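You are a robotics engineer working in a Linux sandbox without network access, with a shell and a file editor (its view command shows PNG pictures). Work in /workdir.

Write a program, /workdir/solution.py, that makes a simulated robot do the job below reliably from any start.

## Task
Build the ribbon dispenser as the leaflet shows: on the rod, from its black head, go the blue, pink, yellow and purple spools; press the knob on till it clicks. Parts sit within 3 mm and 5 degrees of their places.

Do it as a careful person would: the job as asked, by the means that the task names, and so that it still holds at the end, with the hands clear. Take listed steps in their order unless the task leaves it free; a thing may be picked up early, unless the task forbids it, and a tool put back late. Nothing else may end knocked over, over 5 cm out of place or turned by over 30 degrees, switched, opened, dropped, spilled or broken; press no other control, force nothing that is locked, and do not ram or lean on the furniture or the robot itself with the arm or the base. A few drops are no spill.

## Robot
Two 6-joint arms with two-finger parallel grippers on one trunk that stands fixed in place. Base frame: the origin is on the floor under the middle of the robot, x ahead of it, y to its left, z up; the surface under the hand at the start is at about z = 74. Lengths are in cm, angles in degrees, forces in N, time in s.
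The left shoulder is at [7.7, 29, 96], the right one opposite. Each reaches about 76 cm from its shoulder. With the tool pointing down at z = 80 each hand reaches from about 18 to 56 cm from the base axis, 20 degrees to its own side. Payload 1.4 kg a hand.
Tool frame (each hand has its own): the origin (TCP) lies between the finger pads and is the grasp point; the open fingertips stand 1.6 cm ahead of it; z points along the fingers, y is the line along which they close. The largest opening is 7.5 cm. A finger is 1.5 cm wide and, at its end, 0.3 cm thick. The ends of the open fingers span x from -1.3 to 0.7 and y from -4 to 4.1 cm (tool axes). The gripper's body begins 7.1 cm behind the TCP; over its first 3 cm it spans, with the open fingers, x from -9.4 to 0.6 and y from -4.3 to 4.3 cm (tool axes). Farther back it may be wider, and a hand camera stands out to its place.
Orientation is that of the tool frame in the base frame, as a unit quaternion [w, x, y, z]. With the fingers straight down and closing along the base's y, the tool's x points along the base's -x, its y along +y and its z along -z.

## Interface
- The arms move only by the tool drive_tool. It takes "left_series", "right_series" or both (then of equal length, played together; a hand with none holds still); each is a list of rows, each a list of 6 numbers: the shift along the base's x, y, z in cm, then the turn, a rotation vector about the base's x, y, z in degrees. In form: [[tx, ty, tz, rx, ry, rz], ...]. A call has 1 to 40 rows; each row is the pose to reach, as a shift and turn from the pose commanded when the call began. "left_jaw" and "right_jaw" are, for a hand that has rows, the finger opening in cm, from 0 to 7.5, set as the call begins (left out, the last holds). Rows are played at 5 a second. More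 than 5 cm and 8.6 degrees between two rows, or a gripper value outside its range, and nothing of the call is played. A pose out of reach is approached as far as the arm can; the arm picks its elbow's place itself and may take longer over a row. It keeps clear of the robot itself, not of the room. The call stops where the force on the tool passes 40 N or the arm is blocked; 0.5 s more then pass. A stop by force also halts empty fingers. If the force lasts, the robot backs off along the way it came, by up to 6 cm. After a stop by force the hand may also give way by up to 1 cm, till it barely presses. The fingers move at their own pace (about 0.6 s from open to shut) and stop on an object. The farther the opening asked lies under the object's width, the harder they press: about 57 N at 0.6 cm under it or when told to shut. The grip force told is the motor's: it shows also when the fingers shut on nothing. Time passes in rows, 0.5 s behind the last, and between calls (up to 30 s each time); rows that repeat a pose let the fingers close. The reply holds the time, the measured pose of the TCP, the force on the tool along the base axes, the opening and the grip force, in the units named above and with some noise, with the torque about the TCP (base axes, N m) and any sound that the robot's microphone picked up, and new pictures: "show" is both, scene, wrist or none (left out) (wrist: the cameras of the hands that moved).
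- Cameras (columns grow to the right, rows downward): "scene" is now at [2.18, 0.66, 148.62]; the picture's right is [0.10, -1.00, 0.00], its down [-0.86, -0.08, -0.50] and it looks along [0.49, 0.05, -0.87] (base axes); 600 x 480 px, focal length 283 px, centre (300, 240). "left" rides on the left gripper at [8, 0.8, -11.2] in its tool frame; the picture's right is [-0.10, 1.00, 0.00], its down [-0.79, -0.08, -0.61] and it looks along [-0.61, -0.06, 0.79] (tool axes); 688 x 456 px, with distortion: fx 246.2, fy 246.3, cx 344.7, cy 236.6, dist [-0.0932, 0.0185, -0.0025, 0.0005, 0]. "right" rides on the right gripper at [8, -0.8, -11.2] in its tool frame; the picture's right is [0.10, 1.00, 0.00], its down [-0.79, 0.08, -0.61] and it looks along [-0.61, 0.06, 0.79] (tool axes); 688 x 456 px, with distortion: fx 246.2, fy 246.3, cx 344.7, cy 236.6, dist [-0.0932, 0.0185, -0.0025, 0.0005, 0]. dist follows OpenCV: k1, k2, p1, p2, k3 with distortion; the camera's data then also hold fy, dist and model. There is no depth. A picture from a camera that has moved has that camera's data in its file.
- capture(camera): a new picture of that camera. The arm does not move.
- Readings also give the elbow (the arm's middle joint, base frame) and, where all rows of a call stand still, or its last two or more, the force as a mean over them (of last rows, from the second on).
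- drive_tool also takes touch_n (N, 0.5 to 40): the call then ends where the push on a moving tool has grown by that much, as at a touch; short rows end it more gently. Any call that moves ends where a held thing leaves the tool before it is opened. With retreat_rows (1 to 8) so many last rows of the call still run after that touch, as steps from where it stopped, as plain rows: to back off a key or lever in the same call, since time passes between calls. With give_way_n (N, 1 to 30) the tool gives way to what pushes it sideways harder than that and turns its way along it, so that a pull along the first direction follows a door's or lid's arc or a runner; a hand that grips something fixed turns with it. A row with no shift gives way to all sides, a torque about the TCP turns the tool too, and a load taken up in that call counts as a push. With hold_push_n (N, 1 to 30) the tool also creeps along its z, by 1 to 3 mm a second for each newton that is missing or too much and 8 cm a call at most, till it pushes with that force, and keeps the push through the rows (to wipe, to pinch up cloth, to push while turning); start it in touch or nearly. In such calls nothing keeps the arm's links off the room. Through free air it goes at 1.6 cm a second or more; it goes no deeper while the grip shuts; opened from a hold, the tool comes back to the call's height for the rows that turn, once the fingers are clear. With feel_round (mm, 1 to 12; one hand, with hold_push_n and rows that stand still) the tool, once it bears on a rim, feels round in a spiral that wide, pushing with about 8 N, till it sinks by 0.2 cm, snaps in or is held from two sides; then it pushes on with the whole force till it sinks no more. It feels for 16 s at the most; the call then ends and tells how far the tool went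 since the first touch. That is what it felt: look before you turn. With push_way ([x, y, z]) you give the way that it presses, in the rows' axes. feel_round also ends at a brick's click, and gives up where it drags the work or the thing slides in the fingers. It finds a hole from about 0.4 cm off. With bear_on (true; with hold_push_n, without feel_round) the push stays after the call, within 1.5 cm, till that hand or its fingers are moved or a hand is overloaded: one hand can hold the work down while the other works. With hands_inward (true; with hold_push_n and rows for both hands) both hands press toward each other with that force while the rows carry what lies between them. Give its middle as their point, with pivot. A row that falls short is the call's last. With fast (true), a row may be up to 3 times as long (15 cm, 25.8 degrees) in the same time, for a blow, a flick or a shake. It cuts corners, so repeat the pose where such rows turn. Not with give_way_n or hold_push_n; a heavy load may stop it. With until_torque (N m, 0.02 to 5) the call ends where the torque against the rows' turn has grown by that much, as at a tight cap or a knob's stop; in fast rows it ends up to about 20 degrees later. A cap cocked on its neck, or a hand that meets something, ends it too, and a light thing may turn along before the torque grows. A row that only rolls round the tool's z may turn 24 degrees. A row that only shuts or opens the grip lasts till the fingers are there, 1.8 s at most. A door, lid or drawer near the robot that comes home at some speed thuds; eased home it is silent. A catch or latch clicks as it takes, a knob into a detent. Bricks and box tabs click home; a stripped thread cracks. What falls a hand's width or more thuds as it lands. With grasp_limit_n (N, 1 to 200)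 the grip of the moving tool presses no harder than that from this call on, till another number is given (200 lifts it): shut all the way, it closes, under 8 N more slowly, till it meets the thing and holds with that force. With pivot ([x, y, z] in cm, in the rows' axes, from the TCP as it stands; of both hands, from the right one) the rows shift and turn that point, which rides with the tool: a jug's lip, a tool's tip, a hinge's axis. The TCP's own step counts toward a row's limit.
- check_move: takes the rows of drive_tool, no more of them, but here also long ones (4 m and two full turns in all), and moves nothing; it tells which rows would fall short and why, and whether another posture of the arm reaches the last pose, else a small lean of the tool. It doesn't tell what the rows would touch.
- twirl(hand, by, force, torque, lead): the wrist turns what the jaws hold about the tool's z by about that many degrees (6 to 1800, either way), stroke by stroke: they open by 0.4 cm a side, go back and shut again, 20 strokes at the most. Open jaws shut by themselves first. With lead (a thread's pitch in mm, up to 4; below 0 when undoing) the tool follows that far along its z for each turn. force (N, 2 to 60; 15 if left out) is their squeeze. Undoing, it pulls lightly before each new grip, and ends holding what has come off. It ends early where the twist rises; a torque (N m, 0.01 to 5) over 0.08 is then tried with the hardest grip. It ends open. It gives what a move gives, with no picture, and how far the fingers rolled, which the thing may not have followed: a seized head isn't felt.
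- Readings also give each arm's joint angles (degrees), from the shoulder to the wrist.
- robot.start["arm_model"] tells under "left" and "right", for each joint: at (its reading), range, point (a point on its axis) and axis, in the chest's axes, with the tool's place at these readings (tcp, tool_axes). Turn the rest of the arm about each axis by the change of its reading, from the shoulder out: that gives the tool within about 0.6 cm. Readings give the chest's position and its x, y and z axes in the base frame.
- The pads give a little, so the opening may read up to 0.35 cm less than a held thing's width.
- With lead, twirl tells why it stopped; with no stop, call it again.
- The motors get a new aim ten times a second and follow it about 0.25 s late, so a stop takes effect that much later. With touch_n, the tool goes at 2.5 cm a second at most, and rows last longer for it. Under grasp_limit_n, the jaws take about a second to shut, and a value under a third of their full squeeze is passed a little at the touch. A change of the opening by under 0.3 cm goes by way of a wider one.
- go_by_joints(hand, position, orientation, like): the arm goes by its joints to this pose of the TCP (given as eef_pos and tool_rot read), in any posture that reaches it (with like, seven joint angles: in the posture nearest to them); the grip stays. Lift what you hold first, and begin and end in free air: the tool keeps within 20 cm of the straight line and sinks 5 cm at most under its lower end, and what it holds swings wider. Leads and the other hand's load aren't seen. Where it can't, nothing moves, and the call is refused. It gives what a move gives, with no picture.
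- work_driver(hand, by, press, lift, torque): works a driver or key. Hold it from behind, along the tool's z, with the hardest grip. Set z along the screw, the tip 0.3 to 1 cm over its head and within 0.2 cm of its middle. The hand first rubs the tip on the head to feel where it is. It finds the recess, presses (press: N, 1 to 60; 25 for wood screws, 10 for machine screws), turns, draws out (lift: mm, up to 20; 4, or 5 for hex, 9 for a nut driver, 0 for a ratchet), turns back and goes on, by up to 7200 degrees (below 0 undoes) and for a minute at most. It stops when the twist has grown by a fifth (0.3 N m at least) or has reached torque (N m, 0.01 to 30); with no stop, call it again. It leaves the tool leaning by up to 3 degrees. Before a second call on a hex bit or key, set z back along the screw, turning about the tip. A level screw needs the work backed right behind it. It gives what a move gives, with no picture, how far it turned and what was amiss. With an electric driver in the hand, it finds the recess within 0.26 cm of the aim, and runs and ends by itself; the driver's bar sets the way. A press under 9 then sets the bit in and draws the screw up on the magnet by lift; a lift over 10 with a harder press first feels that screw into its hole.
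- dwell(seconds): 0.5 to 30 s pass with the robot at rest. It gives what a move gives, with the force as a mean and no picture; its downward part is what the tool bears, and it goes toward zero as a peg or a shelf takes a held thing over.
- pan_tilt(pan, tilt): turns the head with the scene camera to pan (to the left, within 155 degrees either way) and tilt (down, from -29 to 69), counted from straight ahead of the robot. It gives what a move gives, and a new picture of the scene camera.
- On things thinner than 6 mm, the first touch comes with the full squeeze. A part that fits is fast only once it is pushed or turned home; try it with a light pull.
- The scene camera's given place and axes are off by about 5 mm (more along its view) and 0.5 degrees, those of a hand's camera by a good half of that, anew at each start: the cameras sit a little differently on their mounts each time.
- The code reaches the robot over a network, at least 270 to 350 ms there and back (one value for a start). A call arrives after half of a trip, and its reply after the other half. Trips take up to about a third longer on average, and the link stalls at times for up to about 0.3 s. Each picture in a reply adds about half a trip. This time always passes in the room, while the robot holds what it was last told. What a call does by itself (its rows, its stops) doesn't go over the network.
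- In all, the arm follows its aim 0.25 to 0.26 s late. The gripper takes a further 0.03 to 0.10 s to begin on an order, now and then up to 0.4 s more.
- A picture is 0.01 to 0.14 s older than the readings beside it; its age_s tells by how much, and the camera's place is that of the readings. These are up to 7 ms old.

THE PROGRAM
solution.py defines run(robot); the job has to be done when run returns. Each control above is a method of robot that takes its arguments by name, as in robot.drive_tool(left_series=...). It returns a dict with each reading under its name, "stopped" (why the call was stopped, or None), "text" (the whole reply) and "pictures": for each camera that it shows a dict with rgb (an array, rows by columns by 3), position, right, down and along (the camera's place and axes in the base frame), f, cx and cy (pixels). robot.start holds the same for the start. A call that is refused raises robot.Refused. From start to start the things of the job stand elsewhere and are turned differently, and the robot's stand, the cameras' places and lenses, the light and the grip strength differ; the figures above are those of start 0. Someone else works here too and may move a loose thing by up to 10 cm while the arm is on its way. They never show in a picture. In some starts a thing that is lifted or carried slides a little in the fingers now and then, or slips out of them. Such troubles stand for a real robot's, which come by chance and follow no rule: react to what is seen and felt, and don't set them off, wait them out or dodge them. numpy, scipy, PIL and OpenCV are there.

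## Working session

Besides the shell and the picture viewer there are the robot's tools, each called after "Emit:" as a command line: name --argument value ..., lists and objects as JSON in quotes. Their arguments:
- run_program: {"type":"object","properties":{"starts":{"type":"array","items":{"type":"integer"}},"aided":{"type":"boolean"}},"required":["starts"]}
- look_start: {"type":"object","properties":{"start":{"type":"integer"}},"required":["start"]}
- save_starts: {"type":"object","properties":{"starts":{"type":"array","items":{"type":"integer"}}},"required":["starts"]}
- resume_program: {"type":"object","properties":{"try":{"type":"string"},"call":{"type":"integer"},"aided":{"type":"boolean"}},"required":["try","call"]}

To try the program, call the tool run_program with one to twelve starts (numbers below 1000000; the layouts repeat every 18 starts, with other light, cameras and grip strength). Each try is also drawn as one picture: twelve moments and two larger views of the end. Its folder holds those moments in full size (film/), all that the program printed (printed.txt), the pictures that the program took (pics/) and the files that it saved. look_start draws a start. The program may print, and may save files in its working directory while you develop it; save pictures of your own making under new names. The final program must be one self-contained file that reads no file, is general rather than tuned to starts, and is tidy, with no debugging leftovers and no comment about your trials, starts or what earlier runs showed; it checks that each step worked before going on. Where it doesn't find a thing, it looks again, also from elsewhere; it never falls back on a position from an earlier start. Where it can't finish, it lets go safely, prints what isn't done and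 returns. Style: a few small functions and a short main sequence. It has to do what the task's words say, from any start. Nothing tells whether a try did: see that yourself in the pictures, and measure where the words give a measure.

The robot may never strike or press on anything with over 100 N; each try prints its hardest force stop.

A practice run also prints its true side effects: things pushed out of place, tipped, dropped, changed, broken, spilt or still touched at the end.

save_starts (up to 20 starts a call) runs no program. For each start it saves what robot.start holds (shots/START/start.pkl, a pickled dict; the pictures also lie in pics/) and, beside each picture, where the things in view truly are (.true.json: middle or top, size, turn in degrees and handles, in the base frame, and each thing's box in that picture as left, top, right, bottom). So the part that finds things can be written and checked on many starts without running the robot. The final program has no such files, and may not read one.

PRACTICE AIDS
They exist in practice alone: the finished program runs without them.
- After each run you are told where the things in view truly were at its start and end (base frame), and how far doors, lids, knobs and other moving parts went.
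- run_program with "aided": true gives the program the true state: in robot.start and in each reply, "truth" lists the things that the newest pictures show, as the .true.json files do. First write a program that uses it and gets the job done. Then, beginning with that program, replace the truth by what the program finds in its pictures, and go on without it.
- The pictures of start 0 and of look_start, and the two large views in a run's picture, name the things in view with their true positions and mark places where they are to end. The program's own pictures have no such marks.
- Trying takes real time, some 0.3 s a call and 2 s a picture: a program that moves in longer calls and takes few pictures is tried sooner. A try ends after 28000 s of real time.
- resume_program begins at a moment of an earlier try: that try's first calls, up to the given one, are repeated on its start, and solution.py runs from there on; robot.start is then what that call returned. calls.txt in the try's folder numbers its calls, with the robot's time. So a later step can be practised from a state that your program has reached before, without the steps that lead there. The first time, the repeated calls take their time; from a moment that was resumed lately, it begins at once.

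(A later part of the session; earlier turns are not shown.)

```bash
cd /workdir && cat src/e_arm.py src/f_job.py
```

```text
class Trouble(Exception):
    """A step went wrong and may be tried again."""


STICTION = np.array([0.2, 0.35, -0.45, 0.5, 0.5, 0.5])  # how far each joint may rest off its command
GIRTH = (5, 5, 6, 4, 4, 3.5)  # the arm's radius at each joint
DOWN = turn(0, 180)


class Arm:
    """One arm. It takes true poses, and learns from its camera how they differ from its readings."""

    def __init__(self, job, side):
        start, scene = job.robot.start, job.scene
        self.job, self.side, self.sign = job, side, 1 if side == "left" else -1
        self.chain = Chain(start["arm_model"][side], pose_of(start["chest position"], start["chest axes"]))
        self.aim = self.pose_in(start)
        mount = inv(self.aim) @ camera_pose(start["pictures"][side])
        self.reading = scene.add("reading", None, self.aim)
        self.tool = scene.add(side + " hand", self.reading, np.eye(4), palm_shape(mount), (0.7, 3.2))
        self.camera = scene.add("camera", self.tool, mount, doubt=(0.3, 0.3))
        self.fingers = [scene.add("finger", self.tool, np.eye(4), finger_shape(s)) for s in (1, -1)]
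        self.held, self.lessons, self.weights, self.leftover = None, [], np.zeros(21), np.zeros(6)
        self.width, self.force, self.checks = None, None, 0
        self.hold, self.bound_for = None, []  # how it took its last part, and where it is to go with it
        self.clear = self.aim  # where it last was in free air
        self.read(start)
        scene.fit(self.camera, Picture(start["pictures"][side]), [self.camera], tries=12)  # on its own fingers

    def pose_in(self, reply):
        w, *xyz = reply[self.side + "_tool_rot"]
        return pose_of(reply[self.side + "_eef_pos"], Rotation.from_quat([*xyz, w]).as_matrix().T)

    def read(self, reply):
        before, self.reading.local = self.reading.local, self.pose_in(reply)
        self.tool.local = inv(self.reading.local) @ moved(self.reading.local, self.error(self.reading.local))
        way = between(before, self.reading.local)
        way = min(norm(way[:3]) + 0.3 * norm(way[3:]), 15)
        self.job.scene.loosen(self.tool, (0.04 + 0.02 * way, 0.15 + 0.05 * way))
        self.width = reply[self.side + "_width"]
        self.force = np.array(reply.get(self.side + "_mean force", reply[self.side + "_ft_force"]))
        for finger, side in zip(self.fingers, (1, -1)):
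            finger.local, finger.pinched = shift(y=side * self.width / 2), bool(self.held)

    def causes(self, reading):
        """How joint offsets, sag, and offsets at the tool and at the shoulder would displace the tool."""
        slopes = self.chain.slopes(self.chain.nearest(reading))
        lever = reading[:3, :3] @ (-4.4, 0, -11)
        load = (np.degrees(slopes[2]) + np.cross(slopes[3:].T, lever)[:, 2]) * (0, 0.012, 0.012, 0.06, 0.08, 0)
        at_tool = np.vstack([reading[:3, :3], np.zeros((3, 3))])
        return np.hstack([slopes * (0.3, 0.2, 0.5, 2, 1.5, 3), slopes * load, 0.25 * at_tool,
                          np.diag([0.7, 0.7, 0.4, 0.5, 0.5, 0.5])])

    def error(self, reading):
        return self.causes(reading) @ self.weights + self.leftover

    def learn(self):
        """Takes in where the last picture has shown the tool to be."""
        causes, error = self.causes(self.reading.pose), between(self.reading.pose, self.tool.pose)
        self.lessons = [old for old in self.lessons if norm(old[0] - causes) > 0.4] + [(causes, error)]
        noise = np.array([0.1, 0.1, 0.1, 0.25, 0.25, 0.25])
        rows = np.vstack([c / noise[:, None] for c, _ in self.lessons])
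        wanted = np.hstack([e / noise for _, e in self.lessons])
        self.weights = np.linalg.solve(rows.T @ rows + np.eye(rows.shape[1]), rows.T @ wanted)
        self.leftover = error - causes @ self.weights

    def command(self, pose):
        """The reading at which the tool truly has this pose."""
        return moved(pose, -self.error(moved(pose, -self.error(pose))))

    def reach(self, pose):
        """Degrees left to the nearest joint limit."""
        margin = self.chain.solve(pose)[1]
        return self.chain.solve(moved(pose, -self.error(pose)))[1] if abs(margin) < 15 else margin

    def body(self, pose):
        """The whole arm at that pose of the tool, as balls: rows of middle and radius."""
        links = self.chain.links(self.chain.nearest(pose))
        joints = [np.r_[apply(link, point), radius] for link, point, radius in zip(links, self.chain.points, GIRTH)]
        hand = np.vstack([self.tool.skin, *(apply(finger.local, finger.skin) for finger in self.fingers)])[::5]
        return np.vstack([*(np.linspace(a, b, 9) for a, b in itertools.pairwise(joints[1:])),
                          np.c_[apply(pose, hand), np.zeros(len(hand))]])

    def leeway(self, pose):
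        """How far the arm would be from the other one, both where that is and where it is bound for."""
        other, own = self.job.other(self), self.body(self.command(pose))
        poses = [other.aim] + [other.command(goal) for goal in other.bound_for if other.held]
        theirs = np.vstack([other.body(at) for at in poses])
        return (cdist(own[:, :3], theirs[:, :3]) - own[:, 3:] - theirs[:, 3]).min()

    def play(self, commands, jaw=None, **options):
        """Drives through the commands, and tells whether something has kept the arm from their end."""
        if jaw is not None:
            options[self.side + "_jaw"] = float(np.clip(jaw, 0, 7.5))
        for _ in range(4 + len(commands) // 40):
            options[self.side + "_series"] = [between(self.aim, command).tolist() for command in commands[:40]]
            reply = self.job.call("drive_tool", **options)
            short = re.search(r"out of reach.*?(\d+)", reply["text"])
            played = int(short[1]) if short else len(commands[:40])
            self.aim, commands = commands[played - 1], commands[played:]
            off = between(self.aim, self.reading.pose)
            if reply["stopped"] or short or "hold_push_n" in options or norm(off[:3]) > 1.0 or norm(off[3:]) > 2.5:
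                self.aim, self.checks = self.reading.pose, 0
            self.check_hold()
            crowded = "meet the other arm" in reply["text"]
            self.job.elbow_room += 1.5 * crowded
            if reply["stopped"] or crowded:
                return True
            if not commands:
                return False
        return norm(between(self.aim, commands[-1]) / (1, 1, 1, 3, 3, 3)) > 1

    def drive(self, commands, jaw=None):
        if self.play(commands, jaw):
            raise Trouble(f"the {self.side} arm was stopped")

    def check_hold(self):
        if self.held and self.width < self.held.pinched - 0.45:
            part = self.let_go()
            self.job.lose(part)
            raise Trouble(f"the {part.name} slipped out of the fingers")

    def revise_grip(self, drawback):
        """Plans from now on with the part as it is seen to sit in the fingers."""
        old = self.hold.grip
        self.hold = self.hold._replace(grip=Grip(old.cost + drawback, inv(self.held.local), old.width, old.let_go, 1.2))

    def let_go(self):
        part, self.held = self.held, None
        self.job.scene.put(part, self.job.board, part.pose, (0.1, 1.5))
        return part

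    def line(self, goal, pace):
        """Commands along the straight way to the goal, so many cm apart."""
        way = between(self.aim, self.command(goal))
        count = int(max(norm(way[:3]), norm(way[3:]) / 2.7) / pace) + 1
        return [moved(self.aim, way * (k + 1) / count) for k in range(count)]

    def quiver(self, command):
        """Shakes the command by about the joints' stiction, so that the joints come to the middle of it."""
        shake = self.chain.slopes(self.chain.nearest(command)) @ STICTION
        return [moved(command, shake * size * (-1) ** k) for k, size in enumerate(np.linspace(1.7, 0.5, 8))]

    def move(self, goal, pace=1.0, exact=False, free=True):
        """Goes straight to the goal. An exact move through free air also shows where the command truly lies."""
        commands = self.line(goal, pace)
        self.drive(commands + (self.quiver(commands[-1]) if exact else []) + commands[-1:])
        if exact and free and norm(self.force) < 3.6:
            self.checks = min(self.checks + 1, 6)
            self.aim = moved(self.aim, between(self.aim, self.reading.pose) / (self.checks + 0.2))

    def wriggle(self, goal, sway, pivot):
        """Creeps to the goal and rocks the held part about a point on its axis, so that its end finds its mate."""
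        way, part = between(self.aim, self.command(goal)), self.held.local @ shift(z=pivot)
        rocks = [turn(z=17 * k) @ turn(sway * np.sin(k * np.pi / 2)) @ turn(z=-17 * k) for k in range(33)]
        self.drive([moved(self.aim, way * (k + 1) / 33) @ part @ rock @ inv(part) for k, rock in enumerate(rocks)])

    def grip(self, jaw, **options):
        self.play([self.aim] * 2, jaw, **options)

    def travel(self, goal, jaw=None):
        """Goes to the goal: straight up, across by the joints at the lowest height that is clear, and down."""
        ends, ways = (self.aim, self.command(goal)), []
        lowest = min(end[2, 3] for end in ends)
        for height in np.arange(lowest, max(lowest + 1, self.job.board.place[2] + 25), 2.0):
            up, down = ([self.chain.nearest(shift(z=z) @ end) for z in np.linspace(0, max(height - end[2, 3], 0), 6)]
                        for end in ends)
            across = self.by_joints([up[-1], down[-1]])
            room = min(self.job.room(self, moved(c, self.error(c)), width, slack=1.0)
                       for c, width in [*zip(across, itertools.repeat(jaw or self.width)), *zip(across, [self.width] * 4)])
            ways.append((room, self.by_joints(up), across + self.by_joints(down[::-1])))
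            if room > 1.5:
                break
        self.clear, (_, rise, rest) = None, max(ways, key=lambda way: way[0])
        if jaw and self.job.room(self, self.tool.pose, jaw, slack=1.0) < 1.5:
            self.drive(rise)
            rise = []
        self.drive(rise + rest + [self.chain.pose(down[0])] * 3, jaw)
        self.clear, self.checks = goal, min(self.checks, 0.4)

    def by_joints(self, stops):
        """Commands that lead through these sets of joint angles, and slow down toward both ends."""
        lengths = [0]
        for a, b in zip(stops, stops[1:]):
            speeds = [self.chain.slopes(joints) @ (b - a) for joints in (a, (a + b) / 2, b)]
            lengths.append(lengths[-1] + 1e-6 + max(max(norm(s[:3]) / 2.0, norm(s[3:]) / 5.5) for s in speeds))
        even = np.linspace(0, 1, int(lengths[-1]) + (4 if lengths[-1] > 0.01 else 2))[1:]
        eased = (even - 0.06 * np.sin(2 * np.pi * even)) * lengths[-1]
        return [self.chain.pose(np.array([np.interp(at, lengths, joint) for joint in np.transpose(stops)])) for at in eased]

    def park(self):
        """Takes the hand to its own side, out of the scene camera's view of the board."""
        goal = shift(*self.chain.points[0][:2] + (19, 13 * self.sign), self.chain.points[1][2]) @ turn(y=-10) @ DOWN
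        if not self.held and norm(self.tool.place - goal[:3, 3]) > 4:
            self.travel(goal)


def camera_pose(data):
    return pose_of(data["position"], [data["right"], data["down"], data["along"]])
# ---------------------------------------------------------------- knowing where things are

def spins(degrees):
    return [turn(z=z) for z in np.arange(0, 360, degrees)]


ROUND = spins(7.5)
HALF_TURN = spins(180)
NOWHERE = shift(z=-1000)
PLATE = (16.3, 84.8)  # the x and z of the edge of the robot's mounting plate, from which the hands are kept
POOR = 4  # the cost of a grip that will do to carry a part, but not to fit it
RESTING = ((0.4, 0.4, 0.05), (1, 1, 4))  # the doubt about a thing that lies on a level surface


def lacks(thing, share=0.35):
    """Whether the last picture should show the thing, and clearly less than that share of its edges is there."""
    return thing.shown * (share - thing.match) > 4.5


class Grip:
    """A way to hold a part: the tool's pose in the part's frame, and how the part is tipped when it is let go."""

    def __init__(self, cost, tool, width, let_go, spare=1.6):
        self.cost, self.tool, self.width, self.let_go, self.opening = cost, tool, width, let_go, width + spare


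def grips(width, at, tilts, back=0.0, cost=0.0, let_go=np.eye(4)):
    """Grips of a part, the best first: tilted about the line on which the fingers close, and drawn back."""
    return [Grip(cost + 0.25 * k, at @ turn(y=-tilt) @ DOWN @ shift(z=-back), width, let_go)
            for k, tilt in enumerate(tilts)]


def tipped(x, z, degrees):
    """A part tipped over one of its edges, from where it settles by itself when it is let go."""
    return shift(x, 0, z) @ turn(y=degrees) @ shift(-x, 0, -z)


def odd_grips(width, places, back, let_go=np.eye(4)):
    """Grips from all round with the fingers only just open, for a part that has fallen."""
    return [Grip(POOR, at @ turn(y=tilt) @ DOWN @ shift(z=-back), width, let_go, 0.9)
            for at in places for tilt in range(0, 360, 20)]


class Job:
    """The robot, and what it knows of the kit."""

    def __init__(self, robot):
        self.robot, self.scene, self.sounds, self.pictures = robot, Scene(), "", {}
        self.elbow_room, self.least_room = 2.8, 0.3  # how far the arms keep apart, and a hand from things
        self.floor = self.scene.add("floor", None, np.eye(4))
        self.head = self.scene.add("head", None, np.eye(4))
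        self.camera = self.scene.add("camera", self.head, np.eye(4), doubt=((0.3, 0.3, 0.7), 0.4))
        self.board = self.scene.add("board", self.floor, NOWHERE, board_shape())
        self.around = self.scene.add("surroundings", self.board, np.eye(4), surroundings_shape())
        self.base = self.scene.add("base", self.floor, NOWHERE, base_shape())
        flat, on_side, on_edge, over, across = np.eye(4), turn(90), turn(y=90), turn(180), turn(z=90)
        self.uprights = [self.part("upright", upright_shape(), shift(0, y, SLOT_FLOOR), HALF_TURN,
                                   [on_side, flat, on_edge],
                                   grips(1.0, shift(z=7), (10, 20, 0, 30, 40, 48))
                                   + grips(1.0, shift(z=6.8), (56, 64), 1.2, 2.5)
                                   + grips(5.0, shift(z=6.5) @ across, (52, 60, -42), 1.5, 3),
                                   odd_grips(1.0, [shift(z=z) for z in (1.6, 3, 5.9, 7.3)], 1.3)
                                   + odd_grips(5.0, [shift(z=z) @ across for z in (1.8, 4.4, 7)], 1.5))
                         for y in (-SLOT_Y, SLOT_Y)]
        self.spools = [self.part(colour + " spool", spool_shape(colour), shift(0, y, CRADLE_Z) @ on_side,
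                                 ROUND + [over @ spin for spin in ROUND], [flat, on_side],
                                 grips(5.2, flat, (44, 48, 40, 52), 0.9, 0, tipped(2.6, -1.3, -16))
                                 + grips(5.2, shift(z=-0.5), (108, 115, 100, 92, 122, 128), 1.0)
                                 + grips(5.2, shift(z=-0.3), (92,), 1.1, 1.5),
                                 odd_grips(5.2, [flat], 1.1) + odd_grips(2.6, [on_side], 2.0)[:1])
                       for colour, y in zip(COLOURS, SPOOL_YS)]
        self.rod = self.part("rod", rod_shape(), shift(0, HEAD_Y, AXIS_Z) @ on_side, ROUND, [turn(93.5)],
                             grips(2.38, shift(z=-1.1), (-118, -105, -90), 0.7)
                             + grips(2.38, shift(z=-1.4), (137, 141, 105, 90), 0.8, 0.5),
                             odd_grips(2.38, [shift(z=-0.9)], 0.9) + odd_grips(0.8, [shift(z=z) for z in (3, 6, 9)], 1.35))
        self.knob = self.part("knob", knob_shape(), shift(0, KNOB_Y, AXIS_Z) @ on_side, ROUND, [flat, over, on_side],
                              grips(2.4, shift(z=0.4), (-30, -25, -33, 48), 0.75)
                              + grips(2.4, shift(z=0.4), (-40, -45), 0.9, 1.5)
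                              + grips(2.4, flat, (-132, -136), 1.2, 2, tipped(-1.2, 0.9, -17)),
                              odd_grips(2.4, [flat], 1.2) + odd_grips(1.8, [on_side], 1.0)[:1])
        self.handle = self.part("handle", handle_shape(), shift(z=HANDLE_Z),
                                HALF_TURN + [over @ spin for spin in HALF_TURN], [flat],
                                grips(2.0, shift(z=-0.25) @ across, (15, 0, -15), 1.65)
                                + grips(2.0, shift(z=-0.05) @ across, (30, 42), 1.65, 0.5)
                                + grips(2.0, shift(y=-3, z=-0.05) @ across, (30, 42), 1.65, 1.5),
                                odd_grips(2.0, [shift(y=y) @ across for y in (0, 3, -3, 6, -6)], 1.5)
                                + odd_grips(1.2, [shift(y=y) @ on_edge @ across for y in (0, 4, -4)], 1.2,
                                            tipped(1, -0.6, 45)))
        self.parts = [*self.uprights, *self.spools, self.rod, self.knob, self.handle]
        self.arms = self.left, self.right = Arm(self, "left"), Arm(self, "right")

    def part(self, name, shape, home, twins, rests, usual_grips, other_grips):
        """A part, its place in the base, the turns that leave it looking the same and the ways in which it can lie."""
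        part = self.scene.add(name, self.floor, NOWHERE, shape)
        part.home, part.twins, part.rests, part.grips, part.odd_grips = home, twins, rests, usual_grips, other_grips
        return part

    def call(self, control, **arguments):
        reply = getattr(self.robot, control)(**arguments)
        self.sounds += "".join(line for line in reply["text"].splitlines() if line.startswith("heard"))
        if "left_eef_pos" in reply:
            for arm in self.arms:
                arm.read(reply)
        return reply

    def other(self, arm):
        return self.right if arm is self.left else self.left

    def lose(self, part):
        self.scene.put(part, self.floor, NOWHERE, (0, 0))

    def seated(self, parts):
        return [part for part in parts if part.parent is self.base]

    def is_lost(self, part):
        return part.parent is self.floor

    def look(self, arm, *unsure):
        """Takes a picture with the hand's camera, fits the model to it and follows up what is not as expected."""
        picture = self.pictures[arm.camera] = Picture(self.call("capture", camera=arm.side)["pictures"][arm.side])
        self.scene.loosen(self.base, ((0.02, 0.02, 0), (0, 0, 0.1)))
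        for part in self.parts:
            if part.parent is self.board:
                self.scene.loosen(part, (0.01, 0.15))
        self.scene.fit(arm.camera, picture, [arm.tool, *unsure], tries=12)
        if max((thing.match for thing in (self.board, self.base) if thing.shown > 40), default=1) < 0.25:
            self.scene.put(arm.tool, arm.reading, moved(arm.reading.pose, arm.error(arm.reading.pose)), (0.7, 3))
            raise Trouble(f"the {arm.side} camera does not show what it should")
        for thing in [self.base, *self.parts]:
            loose = thing.parent is self.board or (thing.parent is not self.base and thing in unsure)
            if loose and thing.match < 0.3 and (thing.shown > 70 or (thing in unsure and lacks(thing, 0.45))):
                self.follow_up(arm.camera, thing)
        if self.base.shown > 90 and self.base.match < 0.2:
            if not self.seated(self.parts):
                self.lose(self.base)
            raise Trouble("the base is no longer where it was")
        for each in self.arms:
            each.leftover += between(each.reading.pose, each.tool.pose) - each.error(each.reading.pose)
        arm.learn()
        for part in unsure:
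            self.tell_ends(part, arm.camera, picture)

    def tell_ends(self, part, camera, picture):
        """Weighs at which end an upright has its peg or the knob its hole, and turns the model over if need be."""
        if part not in (*self.uprights, self.knob) or part.parent in (self.base, self.floor) or part.right_way_round > 15:
            return
        middle, local = shift(*part.shape[0].skin.mean(0)), part.local
        over = middle @ turn(y=180) @ inv(middle)
        for sign, part.local in ((-1, local @ over), (1, local)):
            edges = Edges(self.scene.frames, camera, picture).measure(4)
            weight = edges.weight * edges.lit * (edges.owner == self.scene.frames.index(part)) * np.isin(edges.solid, (1, 2))
            buried = apply(part.pose, part.skin)[:, 2].min() < self.board.place[2] - 1
            part.right_way_round += sign * (weight @ (edges.nearest(0 * weight, 2.0)[1] - 0.27) - 20 * buried)
        if part.right_way_round < -4:
            part.right_way_round *= -1
            self.scene.put(part, part.parent, part.pose @ over, (0.15, 2), part.pose @ middle)
            for arm in (arm for arm in self.arms if arm.held is part):
                arm.revise_grip(POOR)
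                arm.hold.grip.let_go = np.eye(4)
                raise Trouble(f"the {part.name} is held the wrong way round")

    def follow_up(self, camera, thing):
        """Looks for a thing that is not where it was: first close by, and then all over the picture."""
        scene, picture, before = self.scene, self.pictures[camera], (thing.local, self.scene.spread.copy())
        lying = thing.parent is self.board
        middle = thing.parent.pose if thing.parent.name.endswith("hand") else shift(*apply(thing.pose, thing.skin.mean(0)))
        scene.loosen(thing, ((0.8, 0.8, 0), (0, 0, 8)) if thing is self.base else (0.5, 8), middle)
        needed = max(0.5, thing.match + 14 / thing.shown)
        if scene.seek(thing, camera, picture, tries=8) > needed or (lying and spot(self, camera, thing, 0.25)):
            scene.fit(camera, picture)
        else:
            thing.local, scene.spread = before
            if lying and thing is not self.base and thing.match < 0.15:
                self.lose(thing)

    def overview(self, pan=None, tilt=58):
        """Takes a picture with the scene camera, the hands out of its way."""
        for arm in self.arms:
            arm.park()
        pan = np.degrees(np.arctan2(*self.board.place[1::-1])) if pan is None else pan
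        data = self.call("pan_tilt", pan=float(pan), tilt=tilt)["pictures"]["scene"]
        self.head.local, self.pictures[self.camera] = camera_pose(data), Picture(data)
        self.scene.loosen(self.camera, (0.1, 0.1))

    def room(self, arm, pose, width, ignore=(), slack=0.0):
        """The hand's least distance from other things, as a multiple of what its errors call for."""
        pieces = [(arm.tool, pose)] + [(f, pose @ shift(y=s * width / 2)) for f, s in zip(arm.fingers, (1, -1))]
        if arm.held and arm.held not in ignore:
            pieces.append((arm.held, pose @ arm.held.local))
        skin, least = np.vstack([apply(at, piece.skin) for piece, at in pieces]), 4.0
        if skin[:, 0].min() < PLATE[0] + 5:
            least = (apply(arm.command(pose) @ inv(pose), skin)[:, ::2] - PLATE).max(1).min() / 0.4
        if self.other(arm).tool not in ignore:
            least = min(least, (arm.leeway(pose) - self.elbow_room) / 0.7)
        for thing in [self.board, self.around, self.base, *self.parts]:
            if thing is not arm.held and thing not in ignore:
                least = min(least, gap(thing, thing.pose, skin, pose, slack))
                points = apply(thing.pose, thing.skin)
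                points = points[((points > skin.min(0) - 3) & (points < skin.max(0) + 3)).all(1)]
                if len(points):
                    least = min(least, *(gap(piece, at, points, pose, slack) for piece, at in pieces))
        return least


def gap(thing, pose, points, tool, slack):
    """The points' least distance from a thing; one unit is 1.5 mm at the TCP and more away from it."""
    own = apply(inv(pose), points)
    near = ((own > thing.skin.min(0) - 3) & (own < thing.skin.max(0) + 3)).all(1)
    if not near.any():
        return np.inf
    distance = np.min([solid.distance(own[near]) for solid in thing.shape], 0) - slack
    return (distance / (0.12 + 0.035 * norm(points[near] - tool[:3, 3], axis=1))).min()
```

```bash
cd /workdir && cat src/g_find.py src/h_choose.py
```

```text
# ---------------------------------------------------------------- finding things

def plan_view(job, camera, plane, size, cell):
    """The camera's last picture as laid on a plane: the tint and the place of each cell."""
    ticks = [np.arange(-half, half + cell / 2, cell) for half in size]
    places = apply(plane, np.stack([*np.meshgrid(*ticks, indexing="ij"), np.zeros(list(map(len, ticks)))], -1))
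    seen = apply(inv(camera.pose), places)
    flat, picture = seen[..., :2] / np.maximum(seen[..., 2:], 0.1), job.pictures[camera]
    tints = np.log(picture.sample(np.clip(flat, -3, 3)) + 2) @ TINT
    return np.where(picture.inside(flat)[..., None], tints, np.nan), places


def tint_of(paint):
    return np.log(PAINT[paint]) @ TINT


def likeness(tints, wanted):
    """How much the tints look like the wanted ones, from 0 to 1; shade and glare count less than hue."""
    off, depth = tints - wanted, norm(wanted[..., 1:], axis=-1)
    paler = (off[..., 1:] * unit(wanted[..., 1:])).sum(-1) ** 2
    other_hue = (off[..., 1:] ** 2).sum(-1) - paler
    return np.nan_to_num(np.exp(-0.5 * ((off[..., 0] / 0.3) ** 2 + paler / (0.08 + 0.4 * depth) ** 2
                                        + other_hue / (0.08 + 0.2 * depth) ** 2)))


def find_board(job):
    """Looks for a wooden oblong of the board's size with the table round it."""
    for pan, tilt in ((0, 58), (25, 55), (-25, 55), (0, 42)):
        job.overview(pan, tilt)
        guesses = []
        for yaw in range(-45, 46, 3):
            tints, places = plan_view(job, job.camera, shift(45, 0, TABLE + BOARD_THICK) @ turn(z=yaw), (45, 80), 0.5)
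            warmth = np.nan_to_num(np.clip(tints[..., 1], -0.25, 0.15)).astype(np.float32)
            inner, outer = (cv2.blur(warmth, (137 + rim, 43 + rim)) for rim in (0, 12))
            score = inner - outer
            guesses.append((score.max(), shift(*places.reshape(-1, 3)[score.argmax()]) @ turn(z=yaw)))
        job.scene.put(job.board, job.floor, max(guesses, key=lambda g: g[0])[1], ((1.5, 1.5, 0), (0, 0, 3)))
        job.scene.fit(job.camera, job.pictures[job.camera], [job.board, job.camera])
        if job.board.match > 0.4:
            return
        job.lose(job.board)
    raise Trouble("the board was not found")


def base_guesses(job, camera):
    """Places on the board with two dark slots, as far apart as the base's, and places round its last one."""
    slots = np.zeros((2, 27, 81), np.float32)
    for slot, column in zip(slots, (9, 71)):
        slot[:, column - 8:column + 9], slot[:, column - 2:column + 3] = 1 / 12, -1 / 5
    guesses = []
    for yaw in range(-88, 90, 4):
        tints, places = plan_view(job, camera, job.board.pose @ shift(z=BASE_TOP) @ turn(z=yaw), (32, 32), 0.2)
        light = np.nan_to_num(tints[..., 0], nan=3).astype(np.float32)
        score = np.minimum(*(cv2.filter2D(light, -1, slot) for slot in slots))
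        score *= cv2.blur(likeness(tints, tint_of("beech")), (85, 43)) ** 2
        guesses.append((score.max(), pose_of(places.reshape(-1, 3)[score.argmax()] - BASE_TOP * Z,
                                             (job.board.pose @ turn(z=yaw))[:3, :3].T)))
    return ([max(guesses[first:first + 5], key=lambda g: g[0])[1] for first in range(0, len(guesses), 5)]
            + [job.base.pose @ shift(x, y) for x, y in itertools.product(np.arange(-3, 4, 1.5), repeat=2)])


def rested(job, part, pose):
    """The pose raised or lowered till the part rests on what is under it."""
    points = apply(pose, part.skin)
    above = points.mean(0) + 1000 * Z
    far = cast([job.around, job.board, job.base], above, points - above)[0]
    return shift(z=((far - 1) * (points[:, 2] - above[2])).max(initial=-5)) @ pose


def stands_round(part, rest):
    """Whether the part, lying like this, looks the same from all sides."""
    return len(part.twins) > 4 and abs(rest[2, 2]) > 0.9


def likelihood(job, places):
    """Parts are less likely behind and beside the board, where other things lie."""
    x, y, _ = apply(inv(job.board.pose), places).T
    return np.where((-19 < x) & (x < 11) & (np.abs(y) < 37), 1, 0.4)


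class Search:
    """A search for one part among the colours, on and round the board, that the other things do not explain."""
    SIZE, CELL = np.array([22, 46]), 0.25

    def __init__(self, job, camera, part):
        self.job, self.part, self.eye, self.camera, self.picture = job, part, camera.place, camera, job.pictures[camera]
        self.arms = [(frame, frame.local) for frame in job.scene.frames if not frame.rides_on(job.floor)]
        self.plane = job.board.pose @ shift(1, 0, 1)
        tints, places = plan_view(job, camera, self.plane, self.SIZE, self.CELL)
        self.rays = (places - self.eye).reshape(-1, 3)
        self.depth, expected = cast([f for f in job.scene.frames if f is not part], self.eye, self.rays)
        off = (tints.reshape(-1, 3) - expected)[norm(expected - tint_of("board"), axis=1) < 0.05]
        self.tints = tints.reshape(-1, 3) - np.nanmedian(np.vstack([off, np.zeros(3)]), 0)
        self.explained = likeness(self.tints, np.where(np.isnan(expected), tint_of("table"), expected))
        paints = {part.shape[0].paint} | ({"white"} if part in job.spools else set())
        own, rival = (np.max([likeness(self.tints, tint_of(paint)) for paint in group], 0)
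                      for group in (paints, PAINT.keys() - paints - {"pit", "slot", "steel"}))
        mask = (own > np.maximum(rival, self.explained + 0.05)) & (self.depth > 0.8)
        for colour in set(COLOURS) - paints:
            self.explained = np.maximum(self.explained, likeness(self.tints, tint_of(colour)))
        other = np.maximum(self.explained, rival * np.isnan(expected[:, 0])) ** 2 + 0.01
        main, *trim = (likeness(self.tints, tint_of(s.paint)) ** 2 for s in part.shape if s.paint in PAINT)
        self.evidence = np.log(0.2 + np.max([2 * main / (main + other), *(t / (t + other) for t in trim)], 0))
        self.evidence = np.where(np.isnan(tints[..., 0]), 0, self.evidence.reshape(places.shape[:2]))
        mask = cv2.morphologyEx(mask.reshape(places.shape[:2]).astype(np.uint8), cv2.MORPH_OPEN, np.ones((3, 3)))
        count, labels = cv2.connectedComponents(cv2.morphologyEx(mask, cv2.MORPH_CLOSE, np.ones((5, 5))))
        cells = np.prod(np.sort(np.ptp(part.shape[0].skin, axis=0))[1:]) * 18
        self.patches = sorted((np.flatnonzero(labels == k) for k in range(1, count)),
                              key=lambda patch: abs(np.log(len(patch) / cells)))[:5]

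    def guesses(self):
        """The odds, pose and patch of each way the part may lie: in its place or holder, or where its colour shows."""
        job, part = self.job, self.part
        yield 1, job.base.pose @ part.home, []
        if part in job.uprights:
            yield 2, job.board.pose @ shift(HOLDER_X, HOLDER_YS[job.uprights.index(part)], 0.2), []
        if part is job.rod:
            yield 2, job.board.pose @ shift(*ROD_REST) @ turn(90), []
        middle = part.shape[0].skin.mean(0)
        for patch, rest in itertools.product(self.patches, part.rests):
            ray = np.r_[cv2.minAreaRect(self.rays[patch, :2].astype(np.float32))[0], self.rays[0, 2]]
            odds = (1 if rest is part.rests[0] else 0.7) * likelihood(job, self.eye + ray)
            for move in [shift(x, y) for x in (-1, 0, 1) for y in (-1, 0, 1)] if stands_round(part, rest) else spins(10):
                pose = rested(job, part, shift(*self.eye + ray) @ move @ rest @ shift(*-middle))
                along = (apply(pose, middle)[2] - self.eye[2]) / ray[2] - 1
                yield odds, shift(*ray[:2] * along) @ pose, patch

    def fill(self, odds, pose, patch):
        """The odds, times the share of the patch and of the part's outline in which the colours suit the pose."""
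        self.job.scene.put(self.part, self.job.board, pose, RESTING, shift(*apply(pose, self.part.skin.mean(0))))
        near = np.flatnonzero(norm(np.cross(unit(self.rays), pose[:3, 3] - self.eye), axis=1)
                              < norm(self.part.skin, axis=1).max())
        depth, expected = cast([self.part], self.eye, self.rays[near])
        own, covered = likeness(self.tints[near], expected), depth < self.depth[near]
        shares = (own / (own + self.explained[near] + 0.02))[covered]
        return odds * shares.sum() / (len(np.union1d(near[covered], patch)) + 20)

    def support(self, clouds):
        """For each cloud of points that fill the part, how much the colours behind it speak for it."""
        eye = apply(inv(self.plane), self.eye)
        rays = apply(inv(self.plane), clouds) - eye
        far = np.maximum(rays[..., 2] / -eye[2], 0.1)
        spots = eye[:2] + rays[..., :2] / far[..., None]
        cells = tuple(np.moveaxis((np.clip(spots, -self.SIZE, self.SIZE) + self.SIZE) / self.CELL + 0.5, -1, 0).astype(int))
        seen = (far < self.depth.reshape(self.evidence.shape)[cells]) & (np.abs(spots) < self.SIZE).all(-1)
        spots = (spots - spots.mean(1, keepdims=True)) * far[..., None]
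        area = np.sqrt(np.linalg.det(spots.transpose(0, 2, 1) @ spots))
        return np.where(seen, self.evidence[cells], -0.1).mean(1) * np.sqrt(area)

    def revisit(self):
        """Puts the hands' models where they were for this picture."""
        for frame, local in self.arms:
            frame.local = local
        return self.camera, self.picture


def spot(job, camera, part, needed=0.12):
    """Looks for the part in the camera's last picture, and tells whether it is there."""
    scene, picture, before, found = job.scene, job.pictures[camera], (part.parent, part.pose), []
    if part is job.base:
        for pose in base_guesses(job, camera):
            scene.put(part, job.board, pose, RESTING)
            found.append((scene.seek(part, camera, picture) - 0.25, part.pose))
    else:
        search = Search(job, camera, part)
        for odds, pose, patch in sorted(search.guesses(), key=lambda guess: -search.fill(*guess))[:8]:
            search.fill(odds, pose, patch)
            match = scene.seek(part, camera, picture)
            found.append((search.fill(odds, part.pose, patch) * (match - 0.15), part.pose))
    score, pose = max(found, key=lambda f: f[0], default=(0, None))
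    part.score = score  # DEV
    parent, pose = (job.board, pose) if score > needed else before
    part.right_way_round = 0
    scene.put(part, parent, pose, RESTING, shift(*apply(pose, part.skin.mean(0))))
    return score > needed


def tumbled(job, part, views):
    """Poses of any kind that suit the colours in all views, bred from random ones behind each patch."""
    random, middle, bred = job.scene.random, part.skin.mean(0), []
    points = random.uniform(part.skin.min(0), part.skin.max(0), (600, 3))
    points = points[np.min([solid.distance(points) for solid in part.shape], 0) < 0][:90] - middle
    for eye, rays in ((view.eye, view.rays[random.choice(patch, 200)]) for view in views[-3:] for patch in view.patches):
        places = eye + rays * (1 + (9 * random.random((200, 1)) ** 2 - 1) / rays[:, 2:])
        turns, scores = Rotation.random(200, random).as_matrix(), np.full(200, -np.inf)
        for size in np.geomspace(1.5, 0.08, 100):
            shifts, twists = random.normal(size=(2, len(places), 3)) * size * random.random((len(places), 1))
            new = places + shifts, Rotation.from_rotvec(twists * 0.4).as_matrix() @ turns
            score = sum(view.support(points @ new[1].transpose(0, 2, 1) + new[0][:, None]) for view in views)
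            score -= np.abs(score) * (1 - likelihood(job, new[0]))
            better = score > scores
            places[better], turns[better], scores[better] = new[0][better], new[1][better], score[better]
            keep = np.argsort(-scores)[:max(10, int(0.94 * len(scores)))]
            places, turns, scores = places[keep], turns[keep], scores[keep]
        bred += [(score, pose_of(place, axes.T) @ shift(*-middle)) for score, place, axes in zip(scores, places, turns)]
    poses = []
    for _, pose in sorted(bred, key=lambda each: -each[0]):
        apart = np.array([cdist(apply(pose, part.skin), apply(other, part.skin)).min(1).max() for other in poses])
        if len(poses) < 7 and all(apart > 0.7) and sum(apart < 5) < 4:
            poses.append(pose)
    return poses


def outline(job, part, views, reach):
    """The part's edges in all views (each a camera and its picture) taken together, and their slopes."""
    edges = [Edges(job.scene.frames, *view, part).measure(reach) for view in views]
    edges = [each for each in edges if len(each.weight)] or edges
    slopes = np.vstack([each.slopes(part) for each in edges])
    for name in ("offsets", "quality", "weight", "lit"):
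        setattr(edges[0], name, np.concatenate([getattr(each, name) for each in edges]))
    return edges[0], slopes


def spot_fallen(job, part, views):
    """Looks for a part that may lie in any way, in several views at once, and tells how well it suits them."""
    scene, found, middle = job.scene, [], shift(*part.shape[0].skin.mean(0))
    for pose in [part.pose] * (not job.is_lost(part)) + tumbled(job, part, views):
        for doubt in (0.5, 0.3, 0.12):
            scene.put(part, job.board, pose, (doubt, 18 * doubt), pose @ middle)
            edges, slopes = outline(job, part, map(Search.revisit, views), int(4 + 40 * doubt))
            pose = pose @ step(edges.search(slopes, scene.root(part), scene.random, 30))
        filled = max(view.fill(1, pose, []) for view in views)
        edges = outline(job, part, map(Search.revisit, views), 4)[0]
        match = edges.weight @ edges.nearest(0 * edges.weight, 1.3)[1] / (edges.weight.sum() + 15)
        found.append((match * np.sqrt(filled), pose))
    score, pose = max(found, key=lambda f: f[0], default=(0, NOWHERE))
    part.found = found  # DEV
    scene.put(part, job.board if score else job.floor, pose, (0.15, 2.5), pose @ middle)
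    part.right_way_round = 3 * pose[2, 2]
    for view in views:
        job.tell_ends(part, *view.revisit())
    return score


def find(job, thing):
    """Looks for a lost thing with the scene camera, and then from several sides with the hands' cameras."""
    job.overview()
    job.scene.fit(job.camera, job.pictures[job.camera], [job.camera])
    views = [Search(job, job.camera, thing)]
    if not spot(job, job.camera, thing) and thing is not job.base:
        spot_fallen(job, thing, views)
    stations = [(None, 30), (None, 30), (None, 70), (-20, 10), (20, 10), (-3, 50), (3, 50), (None, -20)]
    for count, (y, yaw) in enumerate(stations):
        points = apply(thing.pose, thing.skin)
        place = np.r_[points[:, :2].mean(0), points[:, 2].max()]
        if y or job.is_lost(thing):
            place = apply(job.board.pose, (-2, y or (-1) ** count * 10, 1))
        arm = job.left if place[1] > job.board.place[1] else job.right
        arm = job.other(arm) if count == 1 else arm
        try:
            job.other(arm).park()
            watch(job, arm, [place + Z], -yaw * arm.sign, 55, 25)
            job.look(arm)
        except Trouble:
            continue
        if thing is job.base:
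            score = spot(job, arm.camera, thing)
        else:
            views.append(Search(job, arm.camera, thing))
            score = spot_fallen(job, thing, views) * (len(views) > 2)
        if score > 0.47 - 0.03 * count:
            job.scene.fit(arm.camera, job.pictures[arm.camera])
            return True
    job.lose(thing)
    return False


def survey(job):
    """Finds the board and all that lies on it, and lets each hand see how its readings are off."""
    find_board(job)
    for thing in [job.base, *job.parts]:
        spot(job, job.camera, thing)
    job.scene.fit(job.camera, job.pictures[job.camera])
    for arm in job.arms:
        for y, yaw in ((8, 50), (18, 0)):
            watch(job, arm, [apply(job.board.pose, (0, y * arm.sign, 0))], -yaw * arm.sign, 50, 29)
            job.look(arm)
        for thing in [job.base, *job.parts]:
            if job.is_lost(thing) or (thing.shown > 40 and (thing.place - job.board.place)[1] * arm.sign > 0):
                spot(job, arm.camera, thing)
        job.scene.fit(arm.camera, job.pictures[arm.camera])
        arm.park()
# ---------------------------------------------------------------- choosing poses

Hold = collections.namedtuple("Hold", "cost pose arm grip")


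def drawn_up(pose, far):
    """The tool drawn upward as far as that goes without moving along the line on which the fingers close."""
    return shift(*far * unit(Z - pose[2, 1] * pose[:3, 1])) @ pose


def best_pose(job, arm, options, widths, way, ignore=(), extra=lambda pose: 0):
    """Of the (cost, pose) options, the best for which the arm has reach and room all the way; None if there is none."""
    reached = []
    for cost, pose in options:
        margin = arm.reach(pose) if pose[2, 2] < -0.3 else -1
        if margin > 0.5:
            margin = min(margin, arm.reach(way(pose)[-1]) + 2)
            reached += [(cost + 3 * np.exp(-margin / 4), pose)] * int(margin > 0.5)
    best = None
    for cost, pose in sorted(reached, key=lambda option: option[0]):
        if best and cost >= best[0]:
            break
        room = job.room(arm, pose, widths[0], ignore)
        if room > job.least_room and not (best and cost + 6 * np.exp(-1.5 * room) >= best[0]):
            room = min(job.room(arm, stop, width, ignore) for stop in [pose, *way(pose)] for width in widths)
            cost += 6 * np.exp(-1.5 * room) + extra(pose)
            if room > job.least_room and (not best or cost < best[0]):
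                best = cost, pose
    return best


def hidden(job, arm, pose, places, ignore=()):
    """The share of the places that the hand's camera would not see from that pose of the tool."""
    eye = (pose @ arm.camera.local)[:3, 3]
    others = [frame for frame in job.scene.frames if not any(frame.rides_on(f) for f in (arm.tool, *ignore))]
    return np.mean(cast(others, eye, np.array(places) - eye)[0] < 0.97)


def watch(job, arm, places, yaw, dip, distance):
    """Takes the hand's camera to where it sees the places, about from that way and that far."""
    def drawback(pose):
        return 2 * np.exp(-job.room(arm, pose, 0, slack=1.0)) + 4 * hidden(job, arm, pose, places)

    options = []
    for turned, dipped, farther, (below, aside) in itertools.product(
            range(-45, 46, 15), range(-36, 25, 12), (0, 3, 6, 10, 16), ((14, 0), (26, 0), (8, 28), (8, -28))):
        view = turn(z=yaw + turned) @ turn(y=90 + dip + dipped) @ turn(z=90)
        camera = shift(*np.mean(places, 0)) @ view @ shift(z=-distance - farther) @ turn(-below) @ turn(y=aside)
        options.append((abs(turned) / 30 + abs(dipped) / 25 + 3 * (dipped < -12) + farther / 6 + abs(aside) / 60 + abs(below - 14) / 40,
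                        camera @ inv(arm.camera.local)))
    best = best_pose(job, arm, options, [0.6], lambda pose: [shift(z=-1) @ pose], extra=drawback)
    if not best:
        raise Trouble(f"the {arm.side} hand has no place to look from")
    arm.travel(best[1], jaw=0.6)


def holds(job, part, pose, ways, aside=np.zeros(3), slant=0.8, letting_go=False):
    """The best way for each hand and grip to hold the part at that pose, coming down that far aside of it."""
    def way(tool):
        return [drawn_up(tool, 2), *(shift(*aside * share) @ tool for share in (0.2, 0.5, 1) if aside.any()),
                shift(*aside) @ drawn_up(tool, 5)]

    in_cradle = part in job.spools and norm((inv(job.base.pose) @ pose)[::2, 3] - (0, CRADLE_Z)) < 0.6
    ignore = (part, job.right.tool, job.left.tool, *job.seated(job.spools if in_cradle else []))
    found, middle = {}, [apply(pose, part.skin.mean(0))]
    for arm, grip in ways:
        tools = [pose @ twin @ (grip.let_go if letting_go else np.eye(4)) @ grip.tool for twin in part.twins]
        options = [(grip.cost + 2 * abs(tool[2, 1]), tool) for tool in tools if abs(tool[2, 1]) < slant]
        best = best_pose(job, arm, options, (grip.width - 0.3, grip.opening), way, ignore,
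                         lambda tool: 0.7 * hidden(job, arm, tool, middle, ignore))
        if best:
            found[arm, grip] = Hold(*best, arm, grip)
    return found


def best_of(found, count):
    return dict(sorted(found.items(), key=lambda item: item[1].cost)[:count])


def free_poses(job, part):
    """The ways in which the part could lie on the board clear of other things, the nearest first."""
    others = [thing for thing in [job.board, job.base, *job.parts] if thing is not part]
    places = sorted((apply(job.board.pose, (x, y, 0)) for x in (-6.5, -3.5, 0.5, 2.5, 4) for y in range(-30, 31, 3)),
                    key=lambda place: norm(place - part.place) + norm(place - job.base.place) / 2)
    places += [apply(job.board.pose, (-14, y, -BOARD_THICK)) for y in (15, -15, 25, -25, 0)]
    ways = [yaw @ rest for rest in part.rests for yaw in spins(360 if stands_round(part, rest) else 30)]
    if part in job.uprights:
        yield from (job.base.pose @ shift(0, 1.5, 3.5) @ way @ shift(z=-HOLE_Z) for way in ways[:12])  # on the cradle
    for place, way in itertools.product(places, ways):
        pose = rested(job, part, shift(*place) @ way @ shift(*-part.skin.mean(0)))
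        points = apply(pose, part.skin)
        level = np.c_[points[:, :2], np.full(len(points), job.board.place[2] + 1.1)]
        x, y, _ = np.abs(apply(inv(job.board.pose), level)).T
        if ((x.max() < 10 and y.max() < 33.5 or x.min() > 11 and x.max() < 17)
                and min(gap(thing, thing.pose, level, pose, 1.0) for thing in others) > 0):
            yield pose


def stopover(job, part, starts, ends):
    """Where to lay the part down for a new grip: the holds to pick it, to lay it down and, if any, to take it again."""
    best, tried = (np.inf,), 0
    least = sum(min(hold.cost for hold in found.values()) for found in (starts, ends))
    for pose in free_poses(job, part):
        firsts = holds(job, part, pose, starts, slant=0.75 if part is job.handle else 0.2, letting_go=True)
        seconds = firsts and holds(job, part, pose, ends, slant=0.2)
        for a, down in firsts.items():
            onward = [(up.cost + ends[b].cost + 6 * (not same_pinch(down, up)), up) for b, up in seconds.items()]
            cost, up = min(onward, key=lambda way: way[0], default=(job.scene.random.uniform(18, 26), None))
            best = min(best, (starts[a].cost + down.cost + cost, starts[a], down, up), key=lambda way: way[0])
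        tried += bool(seconds) + bool(firsts) / 4
        if best[0] < least + 1 + tried / 6:
            break
    return best[1:]


def same_pinch(a, b):
    """Whether one hold turns into the other by a swing about the line on which the fingers close."""
    return (a.arm is b.arm and a.grip.width == b.grip.width and angle(a.pose[:3, 1], b.pose[:3, 1]) < 25
            and norm(a.pose[:3, 3] - b.pose[:3, 3]) < 2.5)
```

```bash
cd /workdir && cat src/i_handle.py src/k_main.py
```

```text
# ---------------------------------------------------------------- handling parts

def nearest(part, goal):
    """Of the poses in which the part looks as it does at the goal, the one that takes the least turn."""
    now = part.pose
    pose = max((goal @ twin for twin in part.twins), key=lambda twin: np.sum(twin[:3, :3] * now[:3, :3]))
    return pose @ turn(z=swing(pose[:3, 0], now[:3, 0], pose[:3, 2])) if len(part.twins) > 4 else pose


def miss(part, goal):
    """The shift and turn that would take the part to the goal."""
    return between(part.pose, nearest(part, goal))


def is_at(part, goal, length, degrees):
    off = miss(part, goal)
    return norm(off[:3]) < length and norm(off[3:]) < degrees


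def is_missing(part):
    return part.match < 0.22 and lacks(part)


def reach_round(job, part, hold, looks):
    """Brings the open fingers round the part, looking on the way, and tells where the tool should then be."""
    arm, planned = hold.arm, part.pose
    for _ in range(looks):
        job.look(arm, part)
        off = between(planned, part.pose)
        if norm(off[:3]) > 1.0 or norm(off[3:]) > 14 or (is_missing(part) and part.parent is not job.base):
            raise Trouble(f"the {part.name} is no longer where it was")
        goal = part.pose @ inv(planned) @ hold.pose
        if arm.reach(goal) < -0.5:
            raise Trouble(f"the {part.name} is out of reach")
        if norm(goal[:3, 3] - arm.tool.place) > 0.12:
            arm.move(goal, 0.7, exact=True)
    return goal


def close_on(job, part, hold, looks):
    """Grips the part. If that fails, a loose part has to be looked for again."""
    arm = hold.arm
    try:
        goal = reach_round(job, part, hold, looks)
        for rise in (0.2, 0.4, None):
            if norm(goal[:3, 3] - arm.tool.place) < 0.6:
                arm.grip(0)
            excess = arm.width - hold.grip.width
            if -0.75 < excess < 0.35:
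                break
            arm.grip(hold.grip.opening)
            if excess < 0 or not rise:
                hold.grip.cost += 1.5
                raise Trouble(f"the fingers missed the {part.name}")
            arm.move(drawn_up(goal, rise), exact=True)
    except Trouble:
        if part.parent is job.board:
            job.lose(part)
        raise
    centred = shift(*arm.tool.pose[:3, 1] * ((arm.tool.place - goal[:3, 3]) @ arm.tool.pose[:3, 1]))
    job.scene.put(part, arm.tool, centred @ goal @ inv(hold.grip.tool), ((0.15, 0.08, 0.15), (0.7, 3, 0.7)), arm.tool.pose)
    arm.held, arm.hold, part.pinched = part, hold._replace(pose=arm.tool.pose), arm.width


def pick(job, part, hold):
    if hold.arm.held is not part:
        job.other(hold.arm).park()
        hold.arm.travel(drawn_up(hold.pose, 5), jaw=hold.grip.opening)
        close_on(job, part, hold, 2)


def follow_slide(job, arm, eyes):
    """Finds in those hands' last pictures whether the held part has slid down in the fingers, and how far."""
    scene, part, found = job.scene, arm.held, []
    views, before = [(eye.camera, job.pictures[eye.camera]) for eye in eyes], (part.local, scene.spread.copy())
    slides = [(down, 0, 0) for down in np.arange(-1.2, 4.5 if part in job.uprights else 2, 0.6)]
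    for down, aside, twist in slides + [(0.6, 0.8, 0), (0.6, -0.8, 0), *((0.3, 0, t) for t in (-30, -12, 12, 30))]:
        pose = drawn_up(arm.tool.pose, -down) @ shift(aside) @ turn(y=twist) @ before[0]
        for doubt in (0.35, 0.1):
            scene.put(part, arm.tool, pose, ((doubt, 0.04, doubt), (0.5, 18 * doubt, 0.5)), arm.tool.pose)
            edges, slopes = outline(job, part, views, int(4 + 50 * doubt))
            pose = pose @ step(edges.search(slopes, scene.root(part), scene.random, 30))
        part.local = inv(arm.tool.pose) @ pose
        edges = outline(job, part, views, 4)[0]
        far = norm(apply(part.local, part.skin.mean(0)) - apply(before[0], part.skin.mean(0))) > 0.35
        support = edges.weight * edges.lit @ (edges.nearest(0 * edges.weight, 1.3)[1] - 0.3)
        if support > 20 or not far:
            found.append((support - 8 * far, far, part.local))
    _, far, part.local = max(found, key=lambda each: each[0], default=(0, False, None))
    part.found = found  # DEV
    if not far:
        part.local, scene.spread = before
    for view in views * int(far):
        scene.fit(*view)
    off = between(arm.hold.grip.tool, inv(part.local))
    if norm(off[:3]) > 0.8 or norm(off[3:]) > 11:
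        arm.revise_grip(2 * norm(off[:3]))
        raise Trouble(f"the {part.name} has slid in the fingers")


def carry(job, arm, goal):
    """Takes the held part to a pose of the tool, and sees how it sits in the fingers there."""
    arm.travel(goal)
    job.scene.loosen(arm.held, ((0.25, 0.02, 0.25), (0.2, 5, 0.2)), arm.tool.pose)
    job.look(arm, arm.held)
    follow_slide(job, arm, [arm])
    if is_missing(arm.held):
        raise Trouble(f"the {arm.held.name} is not seen in the fingers")


def guide(arm, goal, free=False, sway=0.0, pivot=0.0):
    """Moves the held part straight to the goal; with sway, it rocks by so many degrees on the way."""
    tool = nearest(arm.held, goal) @ inv(arm.held.local)
    if sway:
        arm.wriggle(tool, sway, pivot)
    arm.move(tool, 0.5, exact=True, free=free)


def align(job, arm, frame, local, length, degrees, eyes=None, free=True):
    """Moves the held part to a pose in that frame, again and again till the hands' cameras show it there."""
    part = arm.held
    for _ in range(4):
        guide(arm, frame.pose @ local, free)
        if free and norm(arm.force) > 9:
            raise Trouble(f"the {part.name} bears on something")
        job.scene.loosen(part, ((0.05, 0.02, 0.05), (0.2, 1, 0.2)), arm.tool.pose)
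        for eye in eyes or [arm]:
            job.look(eye, part)
        follow_slide(job, arm, eyes or [arm])
        if is_at(part, frame.pose @ local, length, degrees):
            break


def release(arm):
    """Opens the fingers a little, and leaves the part on what is under it."""
    arm.let_go()
    arm.grip(arm.width + 1.3)


def withdraw(arm):
    arm.clear = drawn_up(arm.tool.pose, 5)
    arm.move(arm.clear, 0.6)


def regrip(job, part, first, down, up):
    """Picks the part up, lays it down in another way and, if there is a hold for that, takes it again."""
    lying, arm = down.pose @ inv(down.grip.tool), down.arm
    pick(job, part, first)
    carry(job, arm, shift(z=2) @ down.pose)
    align(job, arm, job.floor, shift(z=0.5) @ lying, 0.4, 2 if part in job.uprights else 4)
    guide(arm, lying)
    release(arm)
    job.scene.put(part, job.board, lying @ inv(down.grip.let_go), (0.3, 4))
    if up and same_pinch(down, up):
        arm.move(up.pose, 1.2)
        return close_on(job, part, up, 1)
    withdraw(arm)
    if up:
        pick(job, part, up)


def ever_closer(job):
    """Lets the hand come nearer to other things from round to round, and in the last ones brush them."""
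    try:
        for job.least_room in (0.3, -0.2, -1.2):
            yield
    finally:
        job.least_room = 0.3


def plan(job, part, goal, aside, arms):
    """The holds by which the part comes into a hand, and those in which it can then be set at the goal."""
    for _ in ever_closer(job):
        held = {(arm, arm.hold.grip): arm.hold for arm in job.arms if arm.held is part}
        starts = held or holds(job, part, part.pose, itertools.product(job.arms, part.grips))
        good_enough = [(arm, grip) for arm, grip in held if arm in arms and grip.cost < POOR]
        ends = holds(job, part, goal, [*itertools.product(arms, part.grips), *good_enough], aside)
        both = [key for key in starts if key in ends]
        if both:
            return [starts[min(both, key=lambda key: starts[key].cost + ends[key].cost)]], ends
        if not held and not any(hold.cost < POOR + 0.5 for hold in starts.values()):
            starts |= holds(job, part, part.pose, itertools.product(job.arms, part.odd_grips))
        way = starts and ends and stopover(job, part, best_of(starts, 160 // len(part.twins) + 5), ends)
        if way:
            return way, ends
    raise Trouble(f"there is no way to grip the {part.name}")


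def fetch(job, part, home, rise, aside=0.0, arms=None):
    """Takes the part to that far above and to the left of a place in the base, and tells which hand holds it."""
    for thing in filter(job.is_lost, [job.base, *job.parts]):
        if not find(job, thing) and thing in (job.base, part):
            raise Trouble(f"the {thing.name} was not found")
    for _ in range(3):
        planned = job.base.pose
        way, ends = plan(job, part, planned @ home, aside * planned[:3, 1], arms or job.arms)
        (pick if len(way) == 1 else regrip)(job, part, *way)
        if way[-1]:
            end = ends[way[-1].arm, way[-1].grip]
            end.arm.bound_for = [end.pose]
            carry(job, end.arm, job.base.pose @ shift(0, aside, rise) @ inv(planned) @ end.pose)
            return end.arm
    raise Trouble(f"the {part.name} cannot be taken as it must be held")


def take_hold(job, part, arms, ways):
    """Grips a part where it sits, and tells with which hand."""
    for _ in ever_closer(job):
        for hold in best_of(holds(job, part, part.pose, itertools.product(arms, ways)), 1).values():
            pick(job, part, hold)
            return hold.arm
    raise Trouble(f"no hand has room for the {part.name}")


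def back_off(arm):
    """Takes the hand back to where it last was in free air; the fingers keep only what they carry."""
    if not arm.held:
        arm.grip(arm.width + 1.0)
    arm.move(drawn_up(arm.tool.pose, 3) if arm.clear is None else arm.clear, 0.5)


def put_back(job, arm):
    """Lays the held part down where the hand took it."""
    arm.travel(drawn_up(arm.hold.pose, 3))
    arm.play(arm.line(arm.hold.pose, 0.3), touch_n=8)
    release(arm)
    withdraw(arm)
# ---------------------------------------------------------------- the whole job

def recover(job, keep):
    """Gets both hands clear after a step went wrong; unless told to keep it, a hand lays down what it holds."""
    for arm in job.arms:
        with contextlib.suppress(Trouble, job.robot.Refused):
            back_off(arm)
        with contextlib.suppress(Trouble, job.robot.Refused):
            if arm.held and keep:
                arm.revise_grip(POOR / 3)
            elif arm.held:
                put_back(job, arm)
            arm.park()


def persist(job, task, *arguments):
    """Tries a task several times, and tells whether it worked."""
    for keep in (True, True, True, True, False) * 2:
        try:
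            task(job, *arguments)
            return True
        except (Trouble, job.robot.Refused) as trouble:
            print(f"{task.__name__}: {trouble}")
            recover(job, keep)
    return False


def run(robot):
    job = Job(robot)
    steps = [("finding the kit", survey),
             *((f"the {side} upright", set_upright, part) for side, part in zip(("right", "left"), job.uprights)),
             *((f"the {part.name}", set_spool, part) for part in job.spools),
             ("the spools' spacing", space_spools),
             ("the rod", set_rod, job.rod),
             ("the knob", set_knob, job.knob),
             ("the spools' spacing on the rod", space_spools),
             ("the handle", set_handle, job.handle),
             ("the last check", look_over)]
    while steps and persist(job, *steps[0][1:]):
        steps.pop(0)
    recover(job, keep=False)
    print("Not done: " + ", ".join(name for name, *_ in steps) if steps else "The dispenser is built.")
```

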